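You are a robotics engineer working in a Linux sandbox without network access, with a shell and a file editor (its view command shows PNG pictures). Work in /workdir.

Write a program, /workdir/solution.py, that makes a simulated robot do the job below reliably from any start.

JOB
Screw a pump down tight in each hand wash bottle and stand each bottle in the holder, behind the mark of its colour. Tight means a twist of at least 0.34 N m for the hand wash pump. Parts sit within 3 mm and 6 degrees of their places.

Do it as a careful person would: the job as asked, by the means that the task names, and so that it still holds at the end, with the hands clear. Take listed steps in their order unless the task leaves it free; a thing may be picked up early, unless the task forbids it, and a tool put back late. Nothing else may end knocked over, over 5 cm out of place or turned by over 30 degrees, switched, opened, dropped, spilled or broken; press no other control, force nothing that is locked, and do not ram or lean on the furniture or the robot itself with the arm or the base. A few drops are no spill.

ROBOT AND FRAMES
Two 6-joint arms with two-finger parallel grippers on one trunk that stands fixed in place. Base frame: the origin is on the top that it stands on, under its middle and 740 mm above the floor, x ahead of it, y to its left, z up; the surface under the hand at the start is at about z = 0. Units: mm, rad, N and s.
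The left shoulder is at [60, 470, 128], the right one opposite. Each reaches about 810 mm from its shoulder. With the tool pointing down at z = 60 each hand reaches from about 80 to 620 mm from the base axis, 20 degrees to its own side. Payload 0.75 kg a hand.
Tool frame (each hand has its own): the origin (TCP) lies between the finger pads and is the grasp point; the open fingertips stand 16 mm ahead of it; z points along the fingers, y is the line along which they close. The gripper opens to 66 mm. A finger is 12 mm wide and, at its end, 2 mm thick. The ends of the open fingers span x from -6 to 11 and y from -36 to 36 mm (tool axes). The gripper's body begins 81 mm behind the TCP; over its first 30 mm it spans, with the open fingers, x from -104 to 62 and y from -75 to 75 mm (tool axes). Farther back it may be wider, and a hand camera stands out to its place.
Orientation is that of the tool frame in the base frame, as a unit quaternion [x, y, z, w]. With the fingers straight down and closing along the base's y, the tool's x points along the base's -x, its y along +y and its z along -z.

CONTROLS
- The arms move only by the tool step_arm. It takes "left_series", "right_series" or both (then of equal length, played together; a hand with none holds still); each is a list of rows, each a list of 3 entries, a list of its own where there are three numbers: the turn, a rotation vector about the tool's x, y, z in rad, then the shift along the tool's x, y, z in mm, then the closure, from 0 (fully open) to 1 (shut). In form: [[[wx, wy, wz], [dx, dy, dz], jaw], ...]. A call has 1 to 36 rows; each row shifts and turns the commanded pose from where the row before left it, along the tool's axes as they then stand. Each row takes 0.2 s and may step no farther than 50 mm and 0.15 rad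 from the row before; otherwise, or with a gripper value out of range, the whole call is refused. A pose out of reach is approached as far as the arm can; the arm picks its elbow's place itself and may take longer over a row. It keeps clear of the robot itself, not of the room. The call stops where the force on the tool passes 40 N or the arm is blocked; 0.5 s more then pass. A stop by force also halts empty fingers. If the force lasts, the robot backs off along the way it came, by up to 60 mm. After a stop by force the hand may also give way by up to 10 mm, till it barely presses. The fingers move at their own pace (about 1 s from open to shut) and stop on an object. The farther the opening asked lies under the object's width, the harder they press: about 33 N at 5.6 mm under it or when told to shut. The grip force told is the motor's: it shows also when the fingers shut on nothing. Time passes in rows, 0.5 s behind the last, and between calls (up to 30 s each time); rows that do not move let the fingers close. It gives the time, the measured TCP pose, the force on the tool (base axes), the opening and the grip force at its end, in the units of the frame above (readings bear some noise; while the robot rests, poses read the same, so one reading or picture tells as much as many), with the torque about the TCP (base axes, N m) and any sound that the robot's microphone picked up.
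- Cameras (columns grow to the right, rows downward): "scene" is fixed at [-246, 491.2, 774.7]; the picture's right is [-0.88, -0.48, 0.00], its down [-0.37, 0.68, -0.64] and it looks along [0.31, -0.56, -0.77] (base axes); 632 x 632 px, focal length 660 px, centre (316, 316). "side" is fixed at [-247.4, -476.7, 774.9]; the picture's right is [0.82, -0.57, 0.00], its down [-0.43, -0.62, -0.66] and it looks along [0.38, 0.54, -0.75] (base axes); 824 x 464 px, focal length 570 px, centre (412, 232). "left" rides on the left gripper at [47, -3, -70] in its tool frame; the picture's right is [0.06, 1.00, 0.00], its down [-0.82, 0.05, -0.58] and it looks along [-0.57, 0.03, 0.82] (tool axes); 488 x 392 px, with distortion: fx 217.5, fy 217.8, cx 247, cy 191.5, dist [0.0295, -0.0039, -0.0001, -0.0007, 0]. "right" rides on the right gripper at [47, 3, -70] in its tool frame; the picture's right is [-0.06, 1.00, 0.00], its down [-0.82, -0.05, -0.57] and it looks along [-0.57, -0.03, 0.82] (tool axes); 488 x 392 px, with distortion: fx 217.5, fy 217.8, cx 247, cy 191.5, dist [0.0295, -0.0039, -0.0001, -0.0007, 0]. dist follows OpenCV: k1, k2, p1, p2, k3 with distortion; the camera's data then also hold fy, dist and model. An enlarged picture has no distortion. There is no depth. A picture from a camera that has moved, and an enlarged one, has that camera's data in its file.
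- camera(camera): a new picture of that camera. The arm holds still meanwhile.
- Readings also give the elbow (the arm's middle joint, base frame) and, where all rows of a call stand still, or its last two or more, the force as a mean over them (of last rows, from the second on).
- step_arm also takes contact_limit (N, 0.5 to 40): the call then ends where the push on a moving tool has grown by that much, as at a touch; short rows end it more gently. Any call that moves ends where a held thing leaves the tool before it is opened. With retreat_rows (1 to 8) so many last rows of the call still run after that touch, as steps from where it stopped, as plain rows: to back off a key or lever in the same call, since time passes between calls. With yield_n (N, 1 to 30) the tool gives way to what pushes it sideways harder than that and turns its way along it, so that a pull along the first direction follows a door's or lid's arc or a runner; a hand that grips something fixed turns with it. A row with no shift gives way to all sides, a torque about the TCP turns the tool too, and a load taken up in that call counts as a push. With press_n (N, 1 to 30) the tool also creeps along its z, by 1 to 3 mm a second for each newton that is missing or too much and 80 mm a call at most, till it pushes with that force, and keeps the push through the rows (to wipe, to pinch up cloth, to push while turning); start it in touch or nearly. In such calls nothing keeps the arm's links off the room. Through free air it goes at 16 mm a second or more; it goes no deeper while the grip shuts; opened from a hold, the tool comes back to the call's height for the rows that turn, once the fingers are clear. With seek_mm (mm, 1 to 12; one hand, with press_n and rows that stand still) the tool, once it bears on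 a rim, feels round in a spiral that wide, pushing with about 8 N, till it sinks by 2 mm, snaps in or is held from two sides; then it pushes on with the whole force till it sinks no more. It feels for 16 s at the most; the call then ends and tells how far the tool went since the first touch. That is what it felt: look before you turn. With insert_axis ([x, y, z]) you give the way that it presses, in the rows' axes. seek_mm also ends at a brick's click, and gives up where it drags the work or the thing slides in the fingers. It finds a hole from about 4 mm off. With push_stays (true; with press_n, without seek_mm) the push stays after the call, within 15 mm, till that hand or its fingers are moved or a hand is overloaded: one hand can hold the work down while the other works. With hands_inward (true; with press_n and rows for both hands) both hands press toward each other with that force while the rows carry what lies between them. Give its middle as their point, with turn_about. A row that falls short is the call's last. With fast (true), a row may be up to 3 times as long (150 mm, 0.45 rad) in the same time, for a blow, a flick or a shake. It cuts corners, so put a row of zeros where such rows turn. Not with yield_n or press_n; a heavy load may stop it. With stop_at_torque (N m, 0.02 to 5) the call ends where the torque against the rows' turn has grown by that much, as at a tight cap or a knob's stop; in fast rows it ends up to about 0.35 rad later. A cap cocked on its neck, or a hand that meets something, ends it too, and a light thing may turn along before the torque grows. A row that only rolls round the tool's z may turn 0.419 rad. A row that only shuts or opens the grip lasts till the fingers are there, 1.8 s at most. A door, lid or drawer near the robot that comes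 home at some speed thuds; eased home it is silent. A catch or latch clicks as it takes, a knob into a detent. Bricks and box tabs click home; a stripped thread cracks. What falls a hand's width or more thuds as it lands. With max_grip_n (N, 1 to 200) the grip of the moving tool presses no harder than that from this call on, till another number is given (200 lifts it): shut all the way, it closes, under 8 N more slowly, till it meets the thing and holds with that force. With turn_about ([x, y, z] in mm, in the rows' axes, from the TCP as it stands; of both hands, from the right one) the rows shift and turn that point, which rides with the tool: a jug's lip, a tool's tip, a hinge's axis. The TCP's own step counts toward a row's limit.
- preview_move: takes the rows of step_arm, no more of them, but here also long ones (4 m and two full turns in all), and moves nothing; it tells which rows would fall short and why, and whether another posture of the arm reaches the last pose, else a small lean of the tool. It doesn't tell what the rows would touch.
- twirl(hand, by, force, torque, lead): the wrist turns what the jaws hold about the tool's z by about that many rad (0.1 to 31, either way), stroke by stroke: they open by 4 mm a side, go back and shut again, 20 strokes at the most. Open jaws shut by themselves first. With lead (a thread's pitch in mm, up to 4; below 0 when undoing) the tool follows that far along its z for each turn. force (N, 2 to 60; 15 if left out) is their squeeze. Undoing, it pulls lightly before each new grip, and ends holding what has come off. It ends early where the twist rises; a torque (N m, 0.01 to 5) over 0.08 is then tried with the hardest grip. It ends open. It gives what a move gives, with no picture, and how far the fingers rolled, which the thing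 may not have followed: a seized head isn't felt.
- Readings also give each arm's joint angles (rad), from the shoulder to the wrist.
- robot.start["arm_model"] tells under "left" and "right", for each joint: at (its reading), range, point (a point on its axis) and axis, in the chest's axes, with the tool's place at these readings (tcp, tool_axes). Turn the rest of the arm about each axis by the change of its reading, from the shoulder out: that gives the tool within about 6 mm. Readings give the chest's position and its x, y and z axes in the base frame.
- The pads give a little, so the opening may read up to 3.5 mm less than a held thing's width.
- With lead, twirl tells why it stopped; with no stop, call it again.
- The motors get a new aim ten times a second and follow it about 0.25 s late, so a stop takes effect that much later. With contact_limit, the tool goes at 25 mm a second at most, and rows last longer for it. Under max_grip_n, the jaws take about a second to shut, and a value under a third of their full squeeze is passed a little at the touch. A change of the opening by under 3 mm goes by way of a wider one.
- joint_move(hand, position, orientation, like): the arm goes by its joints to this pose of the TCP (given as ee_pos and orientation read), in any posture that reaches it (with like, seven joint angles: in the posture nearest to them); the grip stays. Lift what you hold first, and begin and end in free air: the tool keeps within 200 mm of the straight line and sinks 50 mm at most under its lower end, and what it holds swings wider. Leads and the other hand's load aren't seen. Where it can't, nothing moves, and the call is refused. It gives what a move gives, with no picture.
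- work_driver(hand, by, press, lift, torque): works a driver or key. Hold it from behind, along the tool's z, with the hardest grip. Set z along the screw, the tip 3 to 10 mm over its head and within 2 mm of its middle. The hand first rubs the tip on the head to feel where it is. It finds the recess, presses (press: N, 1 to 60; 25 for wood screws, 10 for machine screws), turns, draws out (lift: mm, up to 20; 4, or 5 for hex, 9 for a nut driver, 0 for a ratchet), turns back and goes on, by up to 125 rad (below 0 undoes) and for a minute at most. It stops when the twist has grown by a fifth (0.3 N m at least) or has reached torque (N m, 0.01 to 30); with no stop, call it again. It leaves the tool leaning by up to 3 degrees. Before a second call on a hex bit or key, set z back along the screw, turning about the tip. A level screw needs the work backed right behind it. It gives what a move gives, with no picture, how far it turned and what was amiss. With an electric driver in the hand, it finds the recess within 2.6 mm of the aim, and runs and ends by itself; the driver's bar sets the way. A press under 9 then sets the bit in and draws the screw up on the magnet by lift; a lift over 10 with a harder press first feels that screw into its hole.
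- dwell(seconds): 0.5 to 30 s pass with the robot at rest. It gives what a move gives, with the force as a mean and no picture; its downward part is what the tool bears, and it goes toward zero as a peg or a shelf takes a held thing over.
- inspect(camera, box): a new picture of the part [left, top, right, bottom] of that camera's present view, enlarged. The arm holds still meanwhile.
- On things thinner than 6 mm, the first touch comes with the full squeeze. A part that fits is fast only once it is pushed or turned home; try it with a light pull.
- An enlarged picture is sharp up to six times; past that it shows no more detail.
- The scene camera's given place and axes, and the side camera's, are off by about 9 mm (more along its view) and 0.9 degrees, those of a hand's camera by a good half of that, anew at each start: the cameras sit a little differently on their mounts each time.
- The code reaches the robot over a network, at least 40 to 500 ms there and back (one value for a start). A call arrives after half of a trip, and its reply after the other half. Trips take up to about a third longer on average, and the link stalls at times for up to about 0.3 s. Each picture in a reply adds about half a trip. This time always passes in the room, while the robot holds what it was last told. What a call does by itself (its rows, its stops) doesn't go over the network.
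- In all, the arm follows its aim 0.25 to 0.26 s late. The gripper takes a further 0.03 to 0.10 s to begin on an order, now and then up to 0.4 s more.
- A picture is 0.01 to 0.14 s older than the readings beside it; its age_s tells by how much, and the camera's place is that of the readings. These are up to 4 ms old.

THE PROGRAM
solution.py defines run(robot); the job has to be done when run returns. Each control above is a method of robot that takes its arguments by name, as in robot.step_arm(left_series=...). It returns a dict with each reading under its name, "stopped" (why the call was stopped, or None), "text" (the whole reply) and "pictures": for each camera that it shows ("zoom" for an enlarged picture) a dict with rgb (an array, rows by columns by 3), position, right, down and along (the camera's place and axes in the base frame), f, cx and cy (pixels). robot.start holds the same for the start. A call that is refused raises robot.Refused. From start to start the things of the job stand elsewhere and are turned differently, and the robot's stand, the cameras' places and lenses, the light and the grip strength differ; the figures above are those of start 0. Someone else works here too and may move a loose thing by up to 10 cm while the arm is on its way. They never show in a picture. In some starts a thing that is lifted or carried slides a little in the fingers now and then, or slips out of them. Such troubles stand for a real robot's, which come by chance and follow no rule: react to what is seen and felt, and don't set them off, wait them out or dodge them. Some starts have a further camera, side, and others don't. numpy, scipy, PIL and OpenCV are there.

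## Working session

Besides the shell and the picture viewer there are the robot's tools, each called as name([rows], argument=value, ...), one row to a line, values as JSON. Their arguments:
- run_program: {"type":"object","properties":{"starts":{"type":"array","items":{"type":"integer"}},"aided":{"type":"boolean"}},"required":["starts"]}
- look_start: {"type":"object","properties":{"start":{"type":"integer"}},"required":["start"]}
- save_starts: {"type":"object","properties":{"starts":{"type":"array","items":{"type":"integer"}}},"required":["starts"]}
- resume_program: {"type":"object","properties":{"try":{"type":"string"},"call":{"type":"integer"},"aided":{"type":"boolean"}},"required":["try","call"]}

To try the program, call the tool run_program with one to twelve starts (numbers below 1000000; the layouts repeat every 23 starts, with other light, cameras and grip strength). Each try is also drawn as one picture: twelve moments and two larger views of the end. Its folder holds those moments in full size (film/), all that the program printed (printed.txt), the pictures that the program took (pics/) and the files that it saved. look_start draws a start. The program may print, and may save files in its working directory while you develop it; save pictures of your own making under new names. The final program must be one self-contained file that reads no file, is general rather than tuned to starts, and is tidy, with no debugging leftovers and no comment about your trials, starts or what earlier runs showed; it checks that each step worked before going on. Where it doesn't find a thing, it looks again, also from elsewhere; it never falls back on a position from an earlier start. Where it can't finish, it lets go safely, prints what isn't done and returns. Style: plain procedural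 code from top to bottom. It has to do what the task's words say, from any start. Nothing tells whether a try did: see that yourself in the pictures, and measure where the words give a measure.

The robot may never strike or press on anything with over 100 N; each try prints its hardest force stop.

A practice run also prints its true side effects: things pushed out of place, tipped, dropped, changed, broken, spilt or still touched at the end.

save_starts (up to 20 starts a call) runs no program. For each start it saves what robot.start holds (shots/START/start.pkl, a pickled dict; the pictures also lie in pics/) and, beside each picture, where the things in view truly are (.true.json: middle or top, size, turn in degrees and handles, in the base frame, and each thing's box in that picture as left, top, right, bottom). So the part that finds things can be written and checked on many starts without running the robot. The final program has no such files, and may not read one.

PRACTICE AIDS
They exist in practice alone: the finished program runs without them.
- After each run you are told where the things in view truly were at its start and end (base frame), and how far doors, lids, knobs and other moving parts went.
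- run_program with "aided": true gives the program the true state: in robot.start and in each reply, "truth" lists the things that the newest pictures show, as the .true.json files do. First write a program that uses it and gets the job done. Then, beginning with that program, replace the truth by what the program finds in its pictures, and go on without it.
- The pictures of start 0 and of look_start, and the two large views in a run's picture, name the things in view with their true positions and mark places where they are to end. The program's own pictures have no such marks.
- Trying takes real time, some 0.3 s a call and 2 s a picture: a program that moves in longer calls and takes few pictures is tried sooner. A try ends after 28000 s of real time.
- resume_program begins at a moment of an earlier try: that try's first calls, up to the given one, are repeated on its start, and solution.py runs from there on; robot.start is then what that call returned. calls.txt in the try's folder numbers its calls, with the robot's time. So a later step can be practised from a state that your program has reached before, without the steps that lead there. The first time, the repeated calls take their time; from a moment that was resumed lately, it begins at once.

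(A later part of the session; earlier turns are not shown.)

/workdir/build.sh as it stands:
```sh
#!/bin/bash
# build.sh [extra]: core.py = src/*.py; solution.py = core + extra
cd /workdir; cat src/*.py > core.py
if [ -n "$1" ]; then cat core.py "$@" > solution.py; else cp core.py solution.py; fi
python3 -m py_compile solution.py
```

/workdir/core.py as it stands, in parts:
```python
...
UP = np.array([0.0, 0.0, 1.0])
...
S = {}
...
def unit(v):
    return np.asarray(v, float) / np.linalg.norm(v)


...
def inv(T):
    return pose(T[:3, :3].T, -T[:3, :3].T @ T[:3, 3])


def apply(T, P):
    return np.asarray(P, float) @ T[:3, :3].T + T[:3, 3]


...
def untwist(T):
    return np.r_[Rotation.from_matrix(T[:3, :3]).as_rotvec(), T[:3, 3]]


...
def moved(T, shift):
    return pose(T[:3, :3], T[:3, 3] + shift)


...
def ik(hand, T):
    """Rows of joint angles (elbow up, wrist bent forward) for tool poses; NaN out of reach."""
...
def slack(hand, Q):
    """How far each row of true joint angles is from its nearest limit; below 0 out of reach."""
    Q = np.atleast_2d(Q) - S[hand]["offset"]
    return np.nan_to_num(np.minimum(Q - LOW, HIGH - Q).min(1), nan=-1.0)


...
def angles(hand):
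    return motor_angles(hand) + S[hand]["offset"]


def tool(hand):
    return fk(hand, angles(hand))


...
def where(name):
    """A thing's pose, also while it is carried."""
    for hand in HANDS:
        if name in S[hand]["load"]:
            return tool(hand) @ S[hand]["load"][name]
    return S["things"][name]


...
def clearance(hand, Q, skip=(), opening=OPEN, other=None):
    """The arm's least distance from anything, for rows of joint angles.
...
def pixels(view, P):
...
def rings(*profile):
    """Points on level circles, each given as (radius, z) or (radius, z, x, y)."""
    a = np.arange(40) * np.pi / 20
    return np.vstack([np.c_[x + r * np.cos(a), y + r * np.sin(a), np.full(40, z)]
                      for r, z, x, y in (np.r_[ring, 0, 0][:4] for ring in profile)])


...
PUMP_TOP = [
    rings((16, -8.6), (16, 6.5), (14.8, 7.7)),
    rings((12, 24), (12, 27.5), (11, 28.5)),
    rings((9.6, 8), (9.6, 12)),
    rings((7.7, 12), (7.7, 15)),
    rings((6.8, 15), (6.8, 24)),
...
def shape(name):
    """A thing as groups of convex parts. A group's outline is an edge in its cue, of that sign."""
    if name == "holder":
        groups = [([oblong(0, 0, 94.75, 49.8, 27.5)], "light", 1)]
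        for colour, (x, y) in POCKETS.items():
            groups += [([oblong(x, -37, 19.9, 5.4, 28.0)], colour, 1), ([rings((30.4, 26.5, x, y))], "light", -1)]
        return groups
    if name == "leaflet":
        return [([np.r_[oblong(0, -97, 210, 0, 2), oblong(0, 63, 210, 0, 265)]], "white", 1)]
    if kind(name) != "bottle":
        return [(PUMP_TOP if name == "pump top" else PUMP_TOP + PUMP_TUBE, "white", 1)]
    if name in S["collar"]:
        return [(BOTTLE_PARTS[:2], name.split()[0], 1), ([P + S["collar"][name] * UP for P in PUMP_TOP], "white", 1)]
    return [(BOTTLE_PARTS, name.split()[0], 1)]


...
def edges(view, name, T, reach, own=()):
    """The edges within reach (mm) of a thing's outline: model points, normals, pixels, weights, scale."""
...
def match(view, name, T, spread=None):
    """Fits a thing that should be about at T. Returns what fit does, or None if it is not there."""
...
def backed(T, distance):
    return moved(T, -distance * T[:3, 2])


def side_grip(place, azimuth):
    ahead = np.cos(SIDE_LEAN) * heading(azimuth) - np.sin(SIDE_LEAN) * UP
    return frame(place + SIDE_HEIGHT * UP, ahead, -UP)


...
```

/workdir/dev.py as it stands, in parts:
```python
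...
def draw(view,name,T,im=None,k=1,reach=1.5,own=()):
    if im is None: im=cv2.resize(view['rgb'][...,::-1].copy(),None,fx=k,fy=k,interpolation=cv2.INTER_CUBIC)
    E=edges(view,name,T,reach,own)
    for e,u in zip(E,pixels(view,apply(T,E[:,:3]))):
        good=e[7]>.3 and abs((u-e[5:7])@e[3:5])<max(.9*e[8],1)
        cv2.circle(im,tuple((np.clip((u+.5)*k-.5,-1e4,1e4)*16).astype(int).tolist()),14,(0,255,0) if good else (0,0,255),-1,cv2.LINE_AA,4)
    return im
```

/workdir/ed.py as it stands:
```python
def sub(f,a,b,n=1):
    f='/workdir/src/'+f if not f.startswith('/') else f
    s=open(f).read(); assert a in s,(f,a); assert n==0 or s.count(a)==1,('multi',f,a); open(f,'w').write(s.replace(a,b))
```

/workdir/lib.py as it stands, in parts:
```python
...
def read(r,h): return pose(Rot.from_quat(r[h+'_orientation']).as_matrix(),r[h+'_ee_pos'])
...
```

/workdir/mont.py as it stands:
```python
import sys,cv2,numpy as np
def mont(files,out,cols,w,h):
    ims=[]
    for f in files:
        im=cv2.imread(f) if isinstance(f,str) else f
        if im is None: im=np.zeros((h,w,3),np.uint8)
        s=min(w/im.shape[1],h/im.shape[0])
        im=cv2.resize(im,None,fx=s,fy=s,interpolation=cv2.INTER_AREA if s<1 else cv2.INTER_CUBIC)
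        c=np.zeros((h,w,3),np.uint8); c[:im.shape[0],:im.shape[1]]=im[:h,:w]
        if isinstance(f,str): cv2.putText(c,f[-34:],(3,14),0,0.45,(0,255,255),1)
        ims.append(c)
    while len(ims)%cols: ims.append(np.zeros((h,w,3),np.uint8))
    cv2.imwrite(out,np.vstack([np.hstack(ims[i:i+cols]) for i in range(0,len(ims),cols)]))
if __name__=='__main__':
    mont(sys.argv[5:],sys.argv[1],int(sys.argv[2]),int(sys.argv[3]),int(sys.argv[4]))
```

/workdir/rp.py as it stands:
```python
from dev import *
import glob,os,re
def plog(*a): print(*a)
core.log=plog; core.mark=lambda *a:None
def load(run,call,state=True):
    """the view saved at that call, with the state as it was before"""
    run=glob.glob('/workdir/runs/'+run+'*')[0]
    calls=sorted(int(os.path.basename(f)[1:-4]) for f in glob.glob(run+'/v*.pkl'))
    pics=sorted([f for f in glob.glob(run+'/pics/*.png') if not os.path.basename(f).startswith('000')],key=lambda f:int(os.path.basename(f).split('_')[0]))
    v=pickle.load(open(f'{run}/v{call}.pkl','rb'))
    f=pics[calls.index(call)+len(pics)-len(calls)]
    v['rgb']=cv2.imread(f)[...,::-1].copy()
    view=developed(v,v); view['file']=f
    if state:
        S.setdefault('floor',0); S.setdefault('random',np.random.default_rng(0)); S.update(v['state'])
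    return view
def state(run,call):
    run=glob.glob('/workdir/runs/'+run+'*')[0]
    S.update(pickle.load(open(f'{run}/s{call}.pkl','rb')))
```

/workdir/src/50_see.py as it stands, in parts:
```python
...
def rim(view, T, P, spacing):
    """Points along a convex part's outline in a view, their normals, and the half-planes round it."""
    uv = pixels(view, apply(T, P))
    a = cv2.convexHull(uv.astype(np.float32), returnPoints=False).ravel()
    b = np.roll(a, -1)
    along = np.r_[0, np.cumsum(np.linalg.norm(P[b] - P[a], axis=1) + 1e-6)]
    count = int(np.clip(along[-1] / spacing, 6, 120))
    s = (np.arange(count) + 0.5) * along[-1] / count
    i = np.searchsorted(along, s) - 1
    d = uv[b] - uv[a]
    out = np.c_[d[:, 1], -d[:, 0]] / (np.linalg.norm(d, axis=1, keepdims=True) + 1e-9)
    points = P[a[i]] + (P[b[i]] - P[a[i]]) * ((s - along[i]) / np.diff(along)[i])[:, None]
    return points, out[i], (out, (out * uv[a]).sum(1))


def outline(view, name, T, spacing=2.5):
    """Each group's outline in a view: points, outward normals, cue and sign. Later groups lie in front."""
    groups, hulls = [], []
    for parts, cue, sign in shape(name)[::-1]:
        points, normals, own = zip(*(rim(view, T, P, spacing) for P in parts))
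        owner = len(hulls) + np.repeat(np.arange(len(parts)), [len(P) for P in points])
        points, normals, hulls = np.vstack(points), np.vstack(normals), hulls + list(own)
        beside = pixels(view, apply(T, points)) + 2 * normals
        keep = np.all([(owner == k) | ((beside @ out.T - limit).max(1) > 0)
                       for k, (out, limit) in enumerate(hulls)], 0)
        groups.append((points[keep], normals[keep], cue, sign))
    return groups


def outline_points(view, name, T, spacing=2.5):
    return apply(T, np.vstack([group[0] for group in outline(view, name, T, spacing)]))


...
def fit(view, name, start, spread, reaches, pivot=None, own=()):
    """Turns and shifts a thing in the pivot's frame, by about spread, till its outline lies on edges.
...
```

View /workdir/v/m.png

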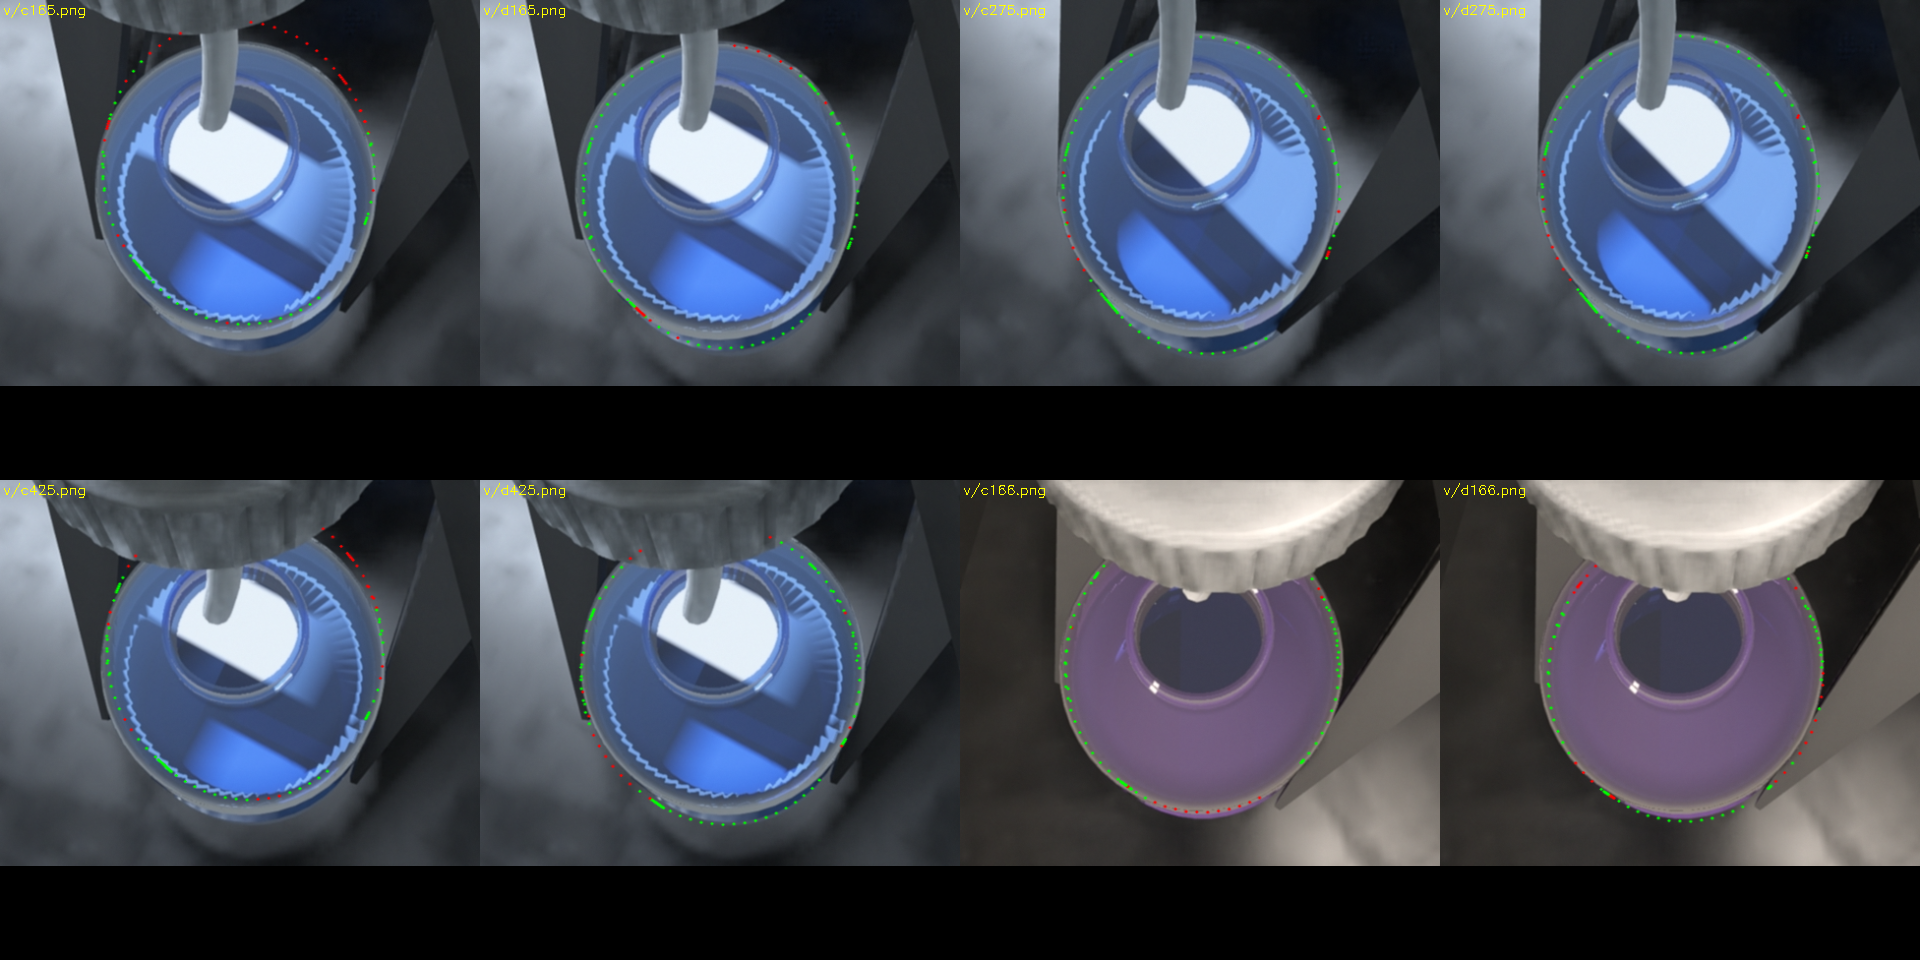

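```bash
cd /workdir && python3 - <<'EOF'
from ed import sub
sub('50_see.py','''    along = np.r_[0, np.cumsum(np.linalg.norm(P[b] - P[a], axis=1) + 1e-6)]
    count = int(np.clip(along[-1] / spacing, 6, 120))
''','''    d, depth = uv[b] - uv[a], apply(inv(view["eye"]) @ T, P[a])[:, 2]
    along = np.r_[0, np.cumsum(np.linalg.norm(d, axis=1) * np.abs(depth) / view["f"] + 1e-6)]
    count = int(np.clip(along[-1] / spacing, 6, 120))
''')
sub('50_see.py','''    d = uv[b] - uv[a]
    out =''','''    out =''')
sub('50_see.py','''def outline(view, name, T, spacing=2.5):''','''def outline(view, name, T, spacing=2.0):''')
sub('50_see.py','''def outline_points(view, name, T, spacing=2.5):''','''def outline_points(view, name, T, spacing=2.0):''')
s=open('src/50_see.py').read().rstrip('\n')
s+='''


def best_fit(view, name, start, spread, pivot=None, own=(), widths=(2, 5, 16)):
    """The best of fits that reach ever farther from the start. A farther one has to be plainly better."""
    best = None
    for widest in widths:
        reaches = [reach for reach in (16, 12, 9, 7, 5, 3, 2, 1.5, 1.2) if reach <= widest]
        result = fit(view, name, start, np.multiply(spread, max(widest / 6, 1)), reaches, pivot, own)
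        if best is None or result[1] > best[1] + 0.04:
            best = result
        if best[1] > 0.9:
            break
    return best


'''
open('src/50_see.py','w').write(s)
EOF
./build.sh; cat > a.py <<'EOF'
from rp import *
for r,hand,name,cs in (('020_start10','right','second pump',(89,91,162,164,168,170,274,281,283,288,291,422,424,430,433,438,440)),('020_start8','left','first pump',(161,165,170,174,178,180))):
  for c in cs:
    v=load(r,c)
    if c in (89,162,272,274,422,161): S[hand]['keep']=None; keep=S[hand]['load'][name]
    T=tool(hand)@keep
    t=time.time()
    f=best_fit(v,name,T,[0.04, 0.1, 0.08, 2.5, 1, 3.5], tool(hand))
    print(c,'%.2f'%f[1],f[2],untwist(inv(tool(hand)) @ f[0] @ inv(T) @ tool(hand)) * [57, 57, 57, 1, 1, 1],'%.2f'%(time.time()-t))
    keep=inv(tool(hand))@f[0]
for r,c,name in (('020_start10',165,'blue bottle'),('020_start10',275,'blue bottle'),('020_start10',425,'blue bottle'),('020_start8',166,'purple bottle')):
    v=load(r,c)
    T=where(name)
    f=best_fit(v,name,T,[0.005, 0.005, 0, 4, 4, 0.3],widths=(2,3,5))
    print(c,f[1],f[2],f[0][:3,3]-T[:3,3])
    for dx in (-3,0,3):
        print([ (lambda f:('%.2f'%f[1],(f[0]-T)[:2,3].round(1).tolist()))(fit(v,name,moved(T,[dx,dy,0]),[0.005, 0.005, 0, 4, 4, 0.3],(2,1.5,1.2))) for dy in (-3,0,3)])
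EOF
python3 a.py
cat > b.py <<'EOF'
from rp import *
state('020_start8',93)
hand='left'; T=side_grip(where('blue bottle')[:3,3],-0.73)
for b in (0,35,70,110,150):
    for up in (0,50,100):
        q=ik(hand,moved(backed(T,b),up*UP)); print(b,up,q,slack(hand,q),clearance(hand,q,('table','blue bottle')),clearance(hand,q))
print(angles(hand))
EOF
python3 b.py
```

```text
89 0.92 164 [ 0.05  0.2  -0.13  0.2  -0.46  0.34] 0.02
91 0.94 163 [-0.05 -0.02  0.02 -0.01 -0.02  0.07] 0.02
162 0.99 94 [ 0.27 -0.32 -0.23 -0.18  0.98  0.39] 0.02
164 0.79 98 [ 0.21 -1.68  0.41 -0.35  0.22  0.83] 0.12
168 0.82 99 [ 0.93 -2.28  0.75  1.29  0.03 -1.31] 0.12
170 0.82 104 [-0.01 -1.02  0.24 -0.11  0.07  0.32] 0.12
274 0.75 102 [ 1.1  -0.85 -0.11 -0.15  0.16  0.56] 0.12
281 0.80 97 [-0.28 -3.06  0.44 -0.28  0.04  0.92] 0.12
283 0.76 106 [-0.    0.12  0.02 -0.04  0.02  0.19] 0.12
288 0.75 98 [-0.14 -0.54 -0.16  0.07 -0.07 -0.04] 0.12
291 0.76 70 [-0.92 11.65  0.3  -2.59 -0.3  -3.15] 0.12
422 0.98 86 [ 2.12 -0.16 -1.08 -1.19 -1.01  0.94] 0.02
424 0.74 93 [ 0.38 -2.85  0.41 -0.62  0.05  1.2 ] 0.12
430 0.75 88 [ 0.02 -0.12 -0.13  0.08 -0.04  0.01] 0.12
433 0.85 73 [-0.05  0.2   0.11 -0.14  0.1   0.15] 0.12
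438 0.93 69 [ 2.19  7.71  0.19 -0.08 -0.12  4.61] 0.06
440 0.96 71 [ 0.77  0.78  0.1  -0.06  0.07  0.58] 0.02
161 0.98 83 [ 0.31 -0.08 -0.49 -0.36  0.86  0.56] 0.02
165 0.98 78 [ 1.09  1.56 -0.49 -0.7   0.22 -0.21] 0.02
170 0.99 75 [ 0.7  -0.39 -0.14  0.1  -0.02 -0.04] 0.02
174 0.98 76 [ 0.33 -0.04  0.06 -0.19 -0.01  0.18] 0.02
178 0.97 74 [ 0.22 -0.05  0.07 -0.09  0.01  0.1 ] 0.02
180 0.96 74 [-0.11  0.12 -0.07  0.02  0.04 -0.03] 0.02
165 0.928962250052567 96 [-0.06 -0.71 -0.02]
[('0.41', [-3.0, -4.2]), ('0.93', [-1.3, -1.1]), ('0.72', [-3.8, 4.1])]
[('0.79', [-0.3, -0.9]), ('0.93', [-0.1, -0.7]), ('0.52', [-0.3, 3.4])]
[('0.74', [1.5, -0.9]), ('0.59', [3.7, 0.0]), ('0.50', [2.0, 2.4])]
275 0.9418753358811703 97 [ 0.2   0.14 -0.04]
[('0.34', [-3.3, -3.6]), ('0.85', [-0.5, -0.2]), ('0.70', [-3.0, 3.6])]
[('0.82', [0.3, -0.6]), ('0.94', [0.2, 0.1]), ('0.48', [1.5, 3.3])]
[('0.39', [3.5, -3.5]), ('0.80', [1.8, 0.1]), ('0.56', [2.8, 2.5])]
425 0.9052888426194532 93 [ 0.81  1.03 -0.01]
[('0.44', [-2.5, -2.9]), ('0.43', [-4.1, 0.6]), ('0.66', [-2.3, 2.8])]
[('0.46', [-0.1, -4.6]), ('0.84', [0.7, 0.9]), ('0.91', [-0.9, 3.3])]
[('0.45', [2.2, -2.1]), ('0.94', [0.9, 1.1]), ('0.47', [3.6, 3.4])]
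166 0.8836272941103926 86 [ 0.68  0.68 -0.05]
[('0.33', [-0.8, -1.9]), ('0.76', [0.3, 0.5]), ('0.36', [-1.0, 1.8])]
[('0.37', [0.0, -1.8]), ('0.88', [0.7, 0.7]), ('0.90', [0.7, 0.9])]
[('0.71', [3.2, -0.9]), ('0.95', [3.0, 0.5]), ('0.96', [3.2, 0.9])]
0 0 [[ 1.98  1.07  0.92 -1.47  1.18  1.93]] [0.1] [21.97] [1.83]
0 50 [[ 1.98  0.98  0.92 -1.43  1.19  1.84]] [0.19] [24.14] [12.79]
0 100 [[ 1.98  0.91  0.88 -1.39  1.21  1.72]] [0.26] [25.81] [25.81]
35 0 [[ 2.04  1.01  1.01 -1.46  1.23  1.97]] [0.16] [21.93] [7.21]
35 50 [[ 2.03  0.92  1.   -1.43  1.24  1.87]] [0.25] [27.96] [21.68]
35 100 [[ 2.03  0.85  0.96 -1.39  1.26  1.76]] [0.32] [19.94] [19.94]
70 0 [[ 2.09  0.96  1.07 -1.44  1.28  1.99]] [0.21] [33.25] [26.19]
70 50 [[ 2.09  0.87  1.06 -1.41  1.3   1.9 ]] [0.3] [33.35] [33.35]
70 100 [[ 2.09  0.81  1.02 -1.38  1.31  1.78]] [0.36] [19.11] [19.11]
110 0 [[ 2.17  0.92  1.12 -1.41  1.34  2.01]] [0.25] [44.87] [35.51]
110 50 [[ 2.16  0.83  1.11 -1.39  1.36  1.91]] [0.34] [44.] [44.]
110 100 [[ 2.16  0.77  1.06 -1.37  1.38  1.79]] [0.4] [29.6] [29.6]
150 0 [[ 2.24  0.89  1.15 -1.38  1.41  2.02]] [0.28] [51.25] [44.82]
150 50 [[ 2.24  0.8   1.13 -1.37  1.43  1.92]] [0.37] [50.41] [50.41]
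150 100 [[ 2.24  0.74  1.08 -1.35  1.45  1.8 ]] [0.43] [42.14] [42.14]
[ 0.31 -0.58  1.73  0.21  1.93 -1.19]
```

```bash
cd /workdir && cat > a.py <<'EOF'
from rp import *
fs=[]
for r,hand,name,cs in (('020_start10','right','second pump',(162,164,422,424)),('020_start8','left','first pump',(161,165))):
  for c in cs:
    v=load(r,c)
    if c in (162,422,161):
        keep=inv(tool(hand))@best_fit(v,name,where(name),[0.04, 0.1, 0.08, 2.5, 1, 3.5], tool(hand))[0]
    T=tool(hand)@keep
    f=fit(v,name,T,np.zeros(6),(1.5,))
    print(c,f[1],f[2])
    cv2.imwrite(f'v/c{c}.png',draw(v,name,T,k=1.3)); fs.append(f'v/c{c}.png')
os.system('python3 mont.py v/m.png 3 660 540 '+' '.join(fs))
EOF
python3 a.py
```

```text
162 0.9893617021276596 94
164 0.8191489361702128 94
422 0.9767441860465116 86
424 0.7067659580077205 86
161 0.9794984109323032 83
165 0.6281524269252041 83
```

View /workdir/v/m.png

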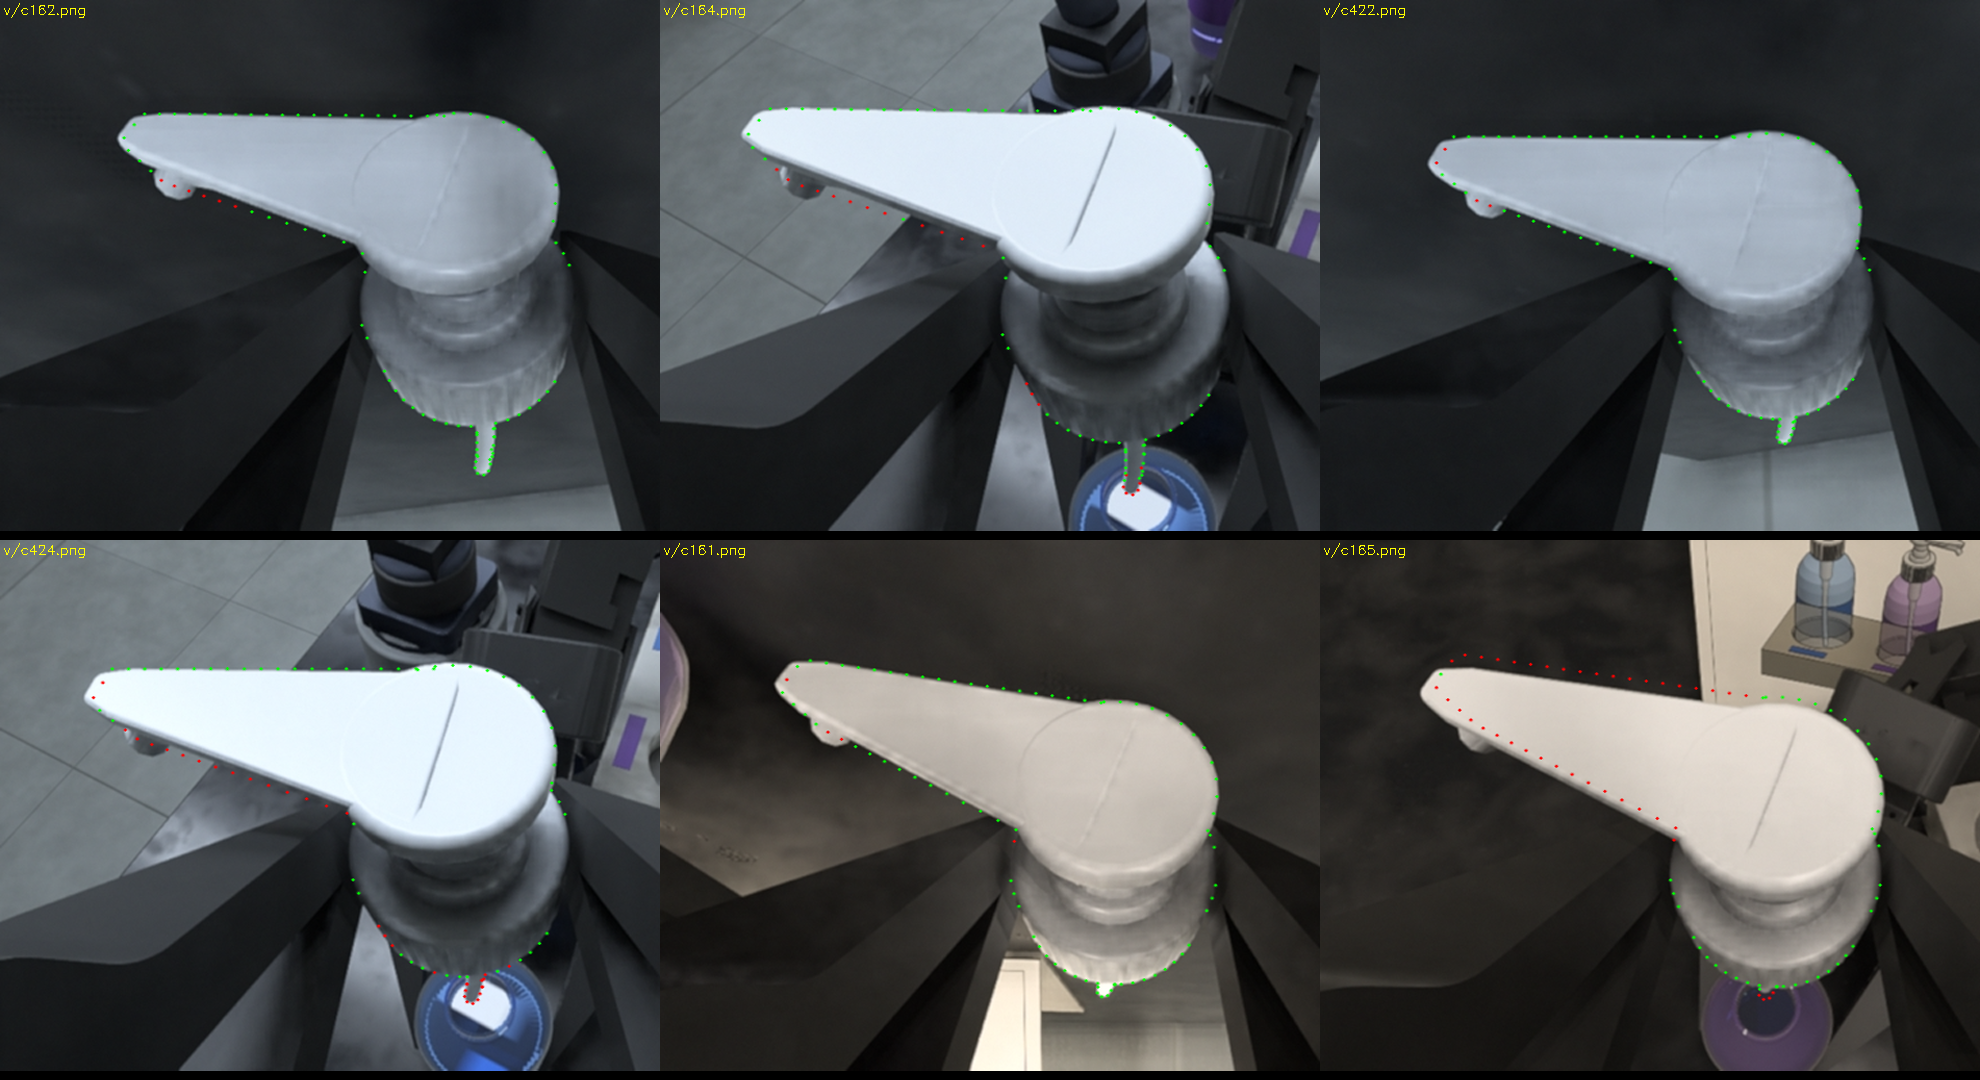

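```bash
cd /workdir && cat > a.py <<'EOF'
from rp import *
fs=[]
for r,hand,name,cs in (('020_start10','right','second pump',(83,153,89,266)),('020_start8','left','first pump',(152,))):
  for c in cs:
    v=load(r,c)
    f=best_fit(v,name,where(name),[0.04, 0.04, 0.08, 2.5, 2.5, 2])
    print(c,f[1],f[2])
    uv=pixels(v,apply(f[0],[[20,0,20]]))[0]; k=3
    im=draw(v,name,f[0],k=k); x,y=(uv*k).astype(int)
    cv2.imwrite(f'v/c{c}.png',im[max(y-300,0):y+300,max(x-330,0):x+330]); fs.append(f'v/c{c}.png')
os.system('python3 mont.py v/m.png 3 660 600 '+' '.join(fs))
EOF
python3 a.py
```

```text
83 0.9528795811518325 191
153 0.947214212832162 131
89 0.9275556312910832 163
266 0.9635036496350365 137
152 0.9661016949152542 118
```

View /workdir/v/m.png

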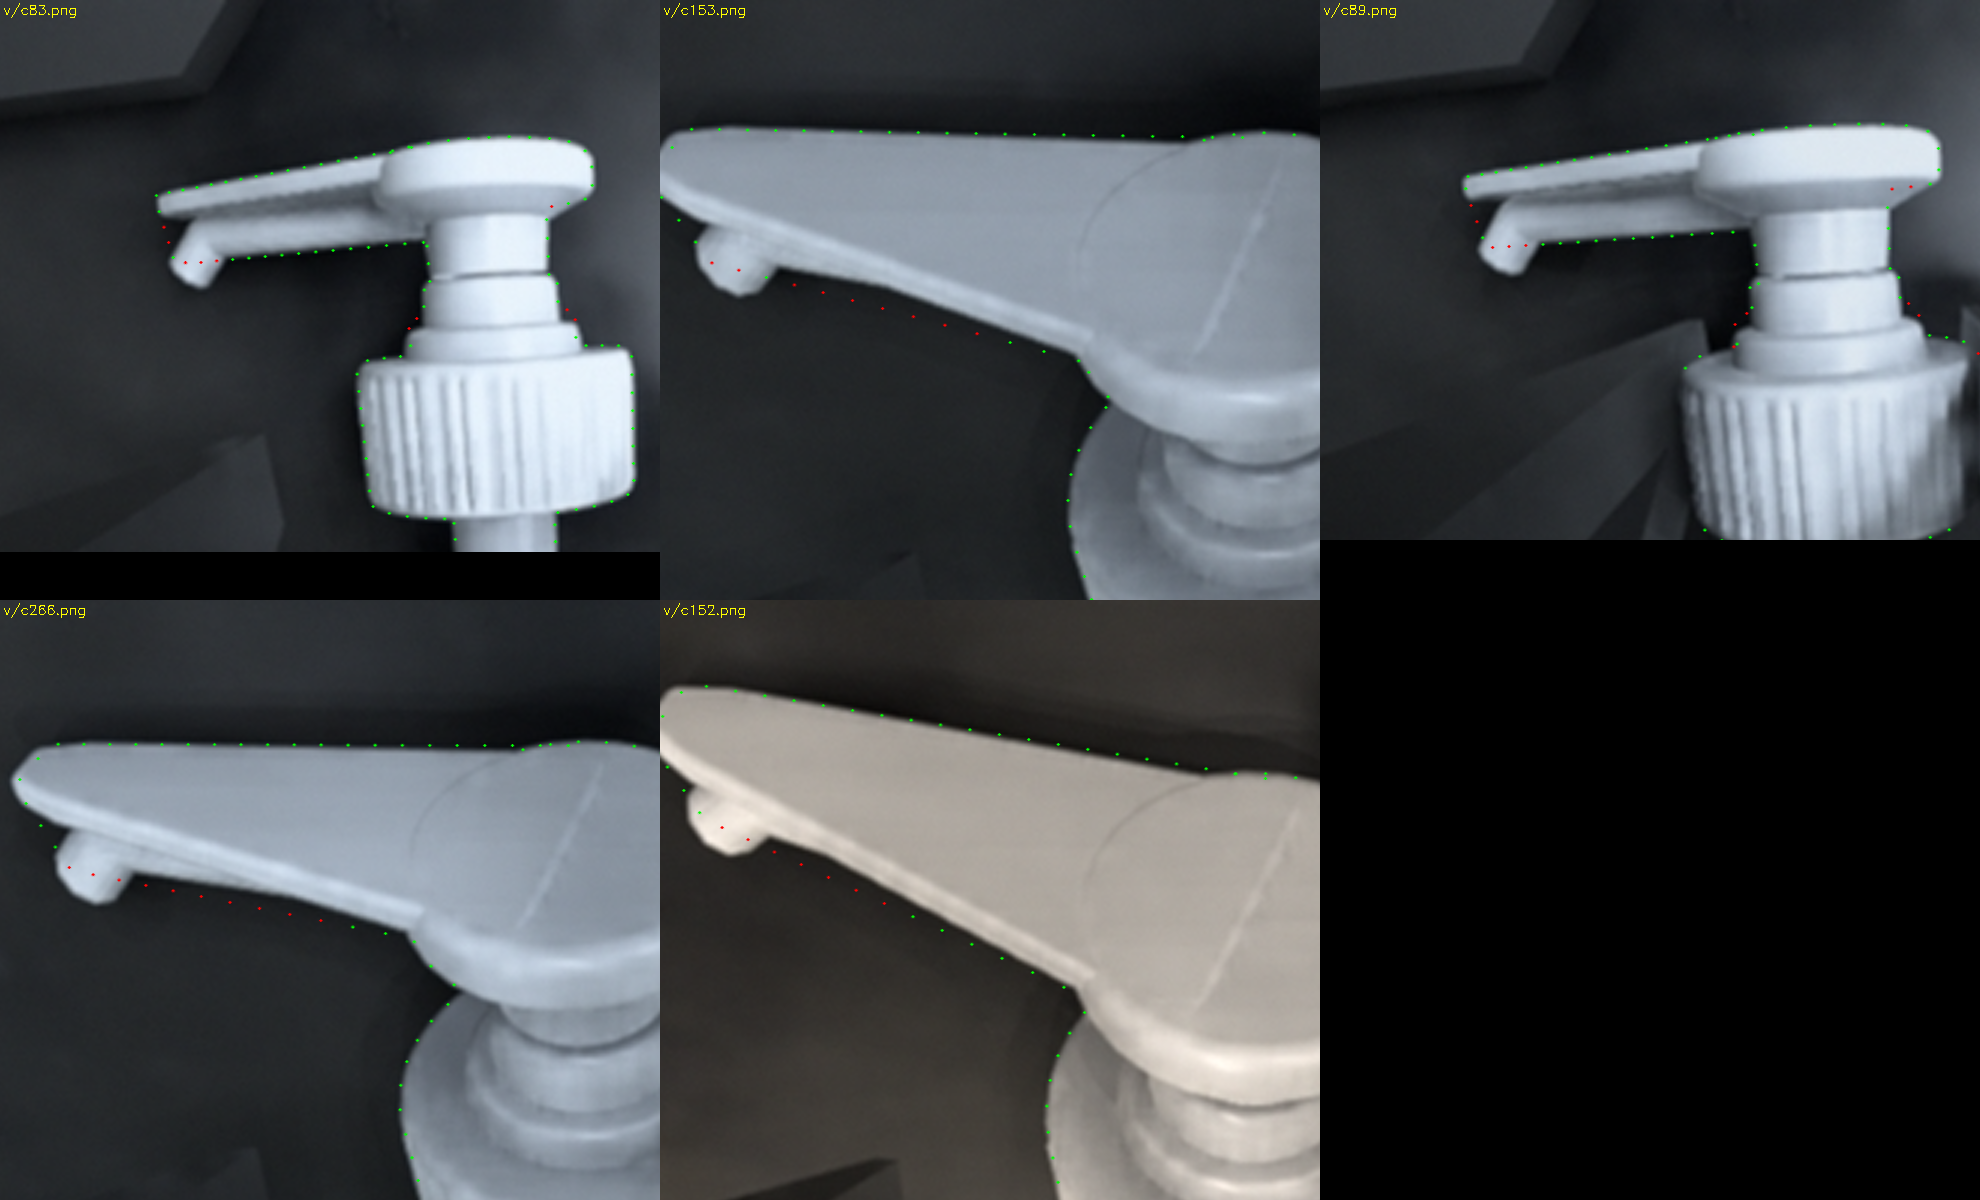

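```bash
cd /workdir && cat > a.py <<'EOF'
from rp import *
import copy
items=[]
for r,name,cs in (('020_start10','second pump',(81,83,89,97,151,153,162,164,192,266,272,415,417,422,424,440)),('020_start8','first pump',(149,152,161,165,178)),('020_start8','top',(186,213,234,249)),('020_start10','top',(446,469))):
  for c in cs:
    v=load(r,c)
    if name=='top':
        b=[b for b in S['collar']][0]; T=match(v,b,where(b))[0]; T=moved(T,S['collar'][b]*UP); n='pump top'; own=[b]
    else: T=where(name); n=name; own=[]
    f=best_fit(v,n,T,[0.04, 0.06, 0.08, 2.5, 2.5, 3],own=own)
    items.append([v,n,f[0],own,copy.deepcopy(v_state:= {k:S[k] for k in ('things','collar','tight','now','left','right')})])
def pipe(a,b,r):
    a,b=np.array([a[0],0,a[1]]),np.array([b[0],0,b[1]]); u=unit(np.cross(b-a,[0,1,0])); t=np.arange(12)*np.pi/6
    ring=r*(np.outer(np.cos(t),u)+np.outer(np.sin(t),[0,1,0])); return np.r_[a+ring,b+ring]
P=dict(hr=12,hz0=24.5,hz1=27.5,ht=28.5,hc=21.8,s1=9.6,s1z=10.5,s2=7.7,s2z=15.3,s3=6.8,w0=9.8,x1=39.5,w1=3.3,x2=42.8,w2=1.5,pt=28.3,pb=26.3,pt1=28.2,pb1=26.3,pz=22.7,pr=2.2,px=38,sx=40,sz=18.8,sr=2.2,ct=7.7)
def setm(p):
    core.PUMP_TOP[:]=[rings((16,-8.6),(16,p['ct']-1.2),(14.8,p['ct'])),rings((6.8,p['hc']),(p['hr'],p['hz0']),(p['hr'],p['hz1']),(p['hr']-1,p['ht'])),
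      rings((p['s1'],8),(p['s1'],p['s1z'])),rings((p['s2'],10),(p['s2'],p['s2z'])),rings((p['s3'],15),(p['s3'],24)),
      np.array([[x,s*y,z] for x,y,z in ((2.4,p['w0'],p['pt']),(2.4,p['w0'],p['pb']),(p['x1'],p['w1'],p['pt1']),(p['x1'],p['w1'],p['pb1']),(p['x2'],p['w2'],p['pt1']),(p['x2'],p['w2'],p['pb1'])) for s in (-1,1)]),
      pipe((6,p['pz']),(p['px'],p['pz']),p['pr']),pipe((p['px']-.5,p['pz']+.5),(p['sx'],p['sz']),p['sr'])]
def cost(p,refit=False,show=False):
    setm(p); out=[]
    for it in items:
        v,n,T,own,st=it; S.update(st)
        if refit:
            f=fit(v,n,T,[0.1, 0.1, 0.1, 4,4,4],(2,1.5,1.2),own=own); it[2]=T=f[0]
            if show: print('%.2f'%f[1],end=' ')
        E=edges(v,n,T,1.2,own); r=((pixels(v,apply(T,E[:,:3]))-E[:,5:7])*E[:,3:5]).sum(1)/E[:,8]
        out.append(np.mean(np.where(E[:,7]>.3,np.log1p((r/.3)**2),2)))
    return np.mean(out)
for step in (.4,.3,.2):
    c=cost(P,True,True); print(c)
    for k in P:
        for d in (step,-step):
            for _ in range(4):
                Q=dict(P); Q[k]+=d; cq=cost(Q)
                if cq<c-1e-4: P,c=Q,cq
                else: break
    print({k:round(x,1) for k,x in P.items()},flush=True)
print(cost(P,True,True))
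EOF
time OPENBLAS_NUM_THREADS=1 python3 a.py
```

```text
0.99 0.97 0.97 0.98 1.00 0.98 0.99 0.81 0.98 1.00 0.99 0.99 0.98 0.99 0.74 0.93 1.00 0.99 0.98 0.97 0.97 0.98 1.00 1.00 1.00 1.00 1.00 0.3137366526990746
{'hr': 12, 'hz0': 24.1, 'hz1': 27.5, 'ht': 28.5, 'hc': 21.4, 's1': 9.6, 's1z': 10.5, 's2': 7.7, 's2z': 15.3, 's3': 6.8, 'w0': 9.8, 'x1': 39.5, 'w1': 3.3, 'x2': 42.8, 'w2': 1.5, 'pt': 28.3, 'pb': 25.9, 'pt1': 28.2, 'pb1': 26.3, 'pz': 23.1, 'pr': 2.2, 'px': 38, 'sx': 40.8, 'sz': 18.8, 'sr': 2.2, 'ct': 7.3}
0.99 0.99 0.99 0.99 1.00 1.00 1.00 0.85 1.00 1.00 1.00 1.00 1.00 1.00 0.76 0.94 1.00 1.00 0.99 1.00 0.97 0.97 1.00 1.00 0.99 1.00 1.00 0.26616999868532704
{'hr': 12, 'hz0': 24.1, 'hz1': 27.5, 'ht': 28.5, 'hc': 21.4, 's1': 9.6, 's1z': 10.5, 's2': 7.7, 's2z': 15.3, 's3': 6.8, 'w0': 9.8, 'x1': 39.5, 'w1': 3.3, 'x2': 42.8, 'w2': 1.5, 'pt': 28.3, 'pb': 25.9, 'pt1': 28.2, 'pb1': 26.3, 'pz': 23.1, 'pr': 2.2, 'px': 38.3, 'sx': 41.1, 'sz': 18.8, 'sr': 2.2, 'ct': 7.3}
0.99 0.99 0.99 0.99 1.00 1.00 1.00 0.85 1.00 1.00 1.00 1.00 1.00 1.00 0.76 0.93 1.00 1.00 0.99 1.00 0.97 0.97 1.00 1.00 0.99 1.00 1.00 0.26290047329732263
{'hr': 12, 'hz0': 24.1, 'hz1': 27.5, 'ht': 28.5, 'hc': 21.4, 's1': 9.6, 's1z': 10.5, 's2': 7.7, 's2z': 15.3, 's3': 6.8, 'w0': 9.8, 'x1': 39.5, 'w1': 3.3, 'x2': 42.8, 'w2': 1.7, 'pt': 28.3, 'pb': 25.9, 'pt1': 28.2, 'pb1': 26.3, 'pz': 23.1, 'pr': 2.4, 'px': 38.7, 'sx': 41.1, 'sz': 18.8, 'sr': 2.2, 'ct': 7.3}
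0.99 1.00 0.99 0.99 0.99 1.00 1.00 0.85 0.99 1.00 1.00 1.00 1.00 1.00 0.75 0.94 1.00 1.00 0.99 1.00 0.97 0.97 1.00 1.00 0.99 1.00 1.00 0.2573933850631081
real	0m32.615s
user	0m32.449s
sys	0m0.140s
```

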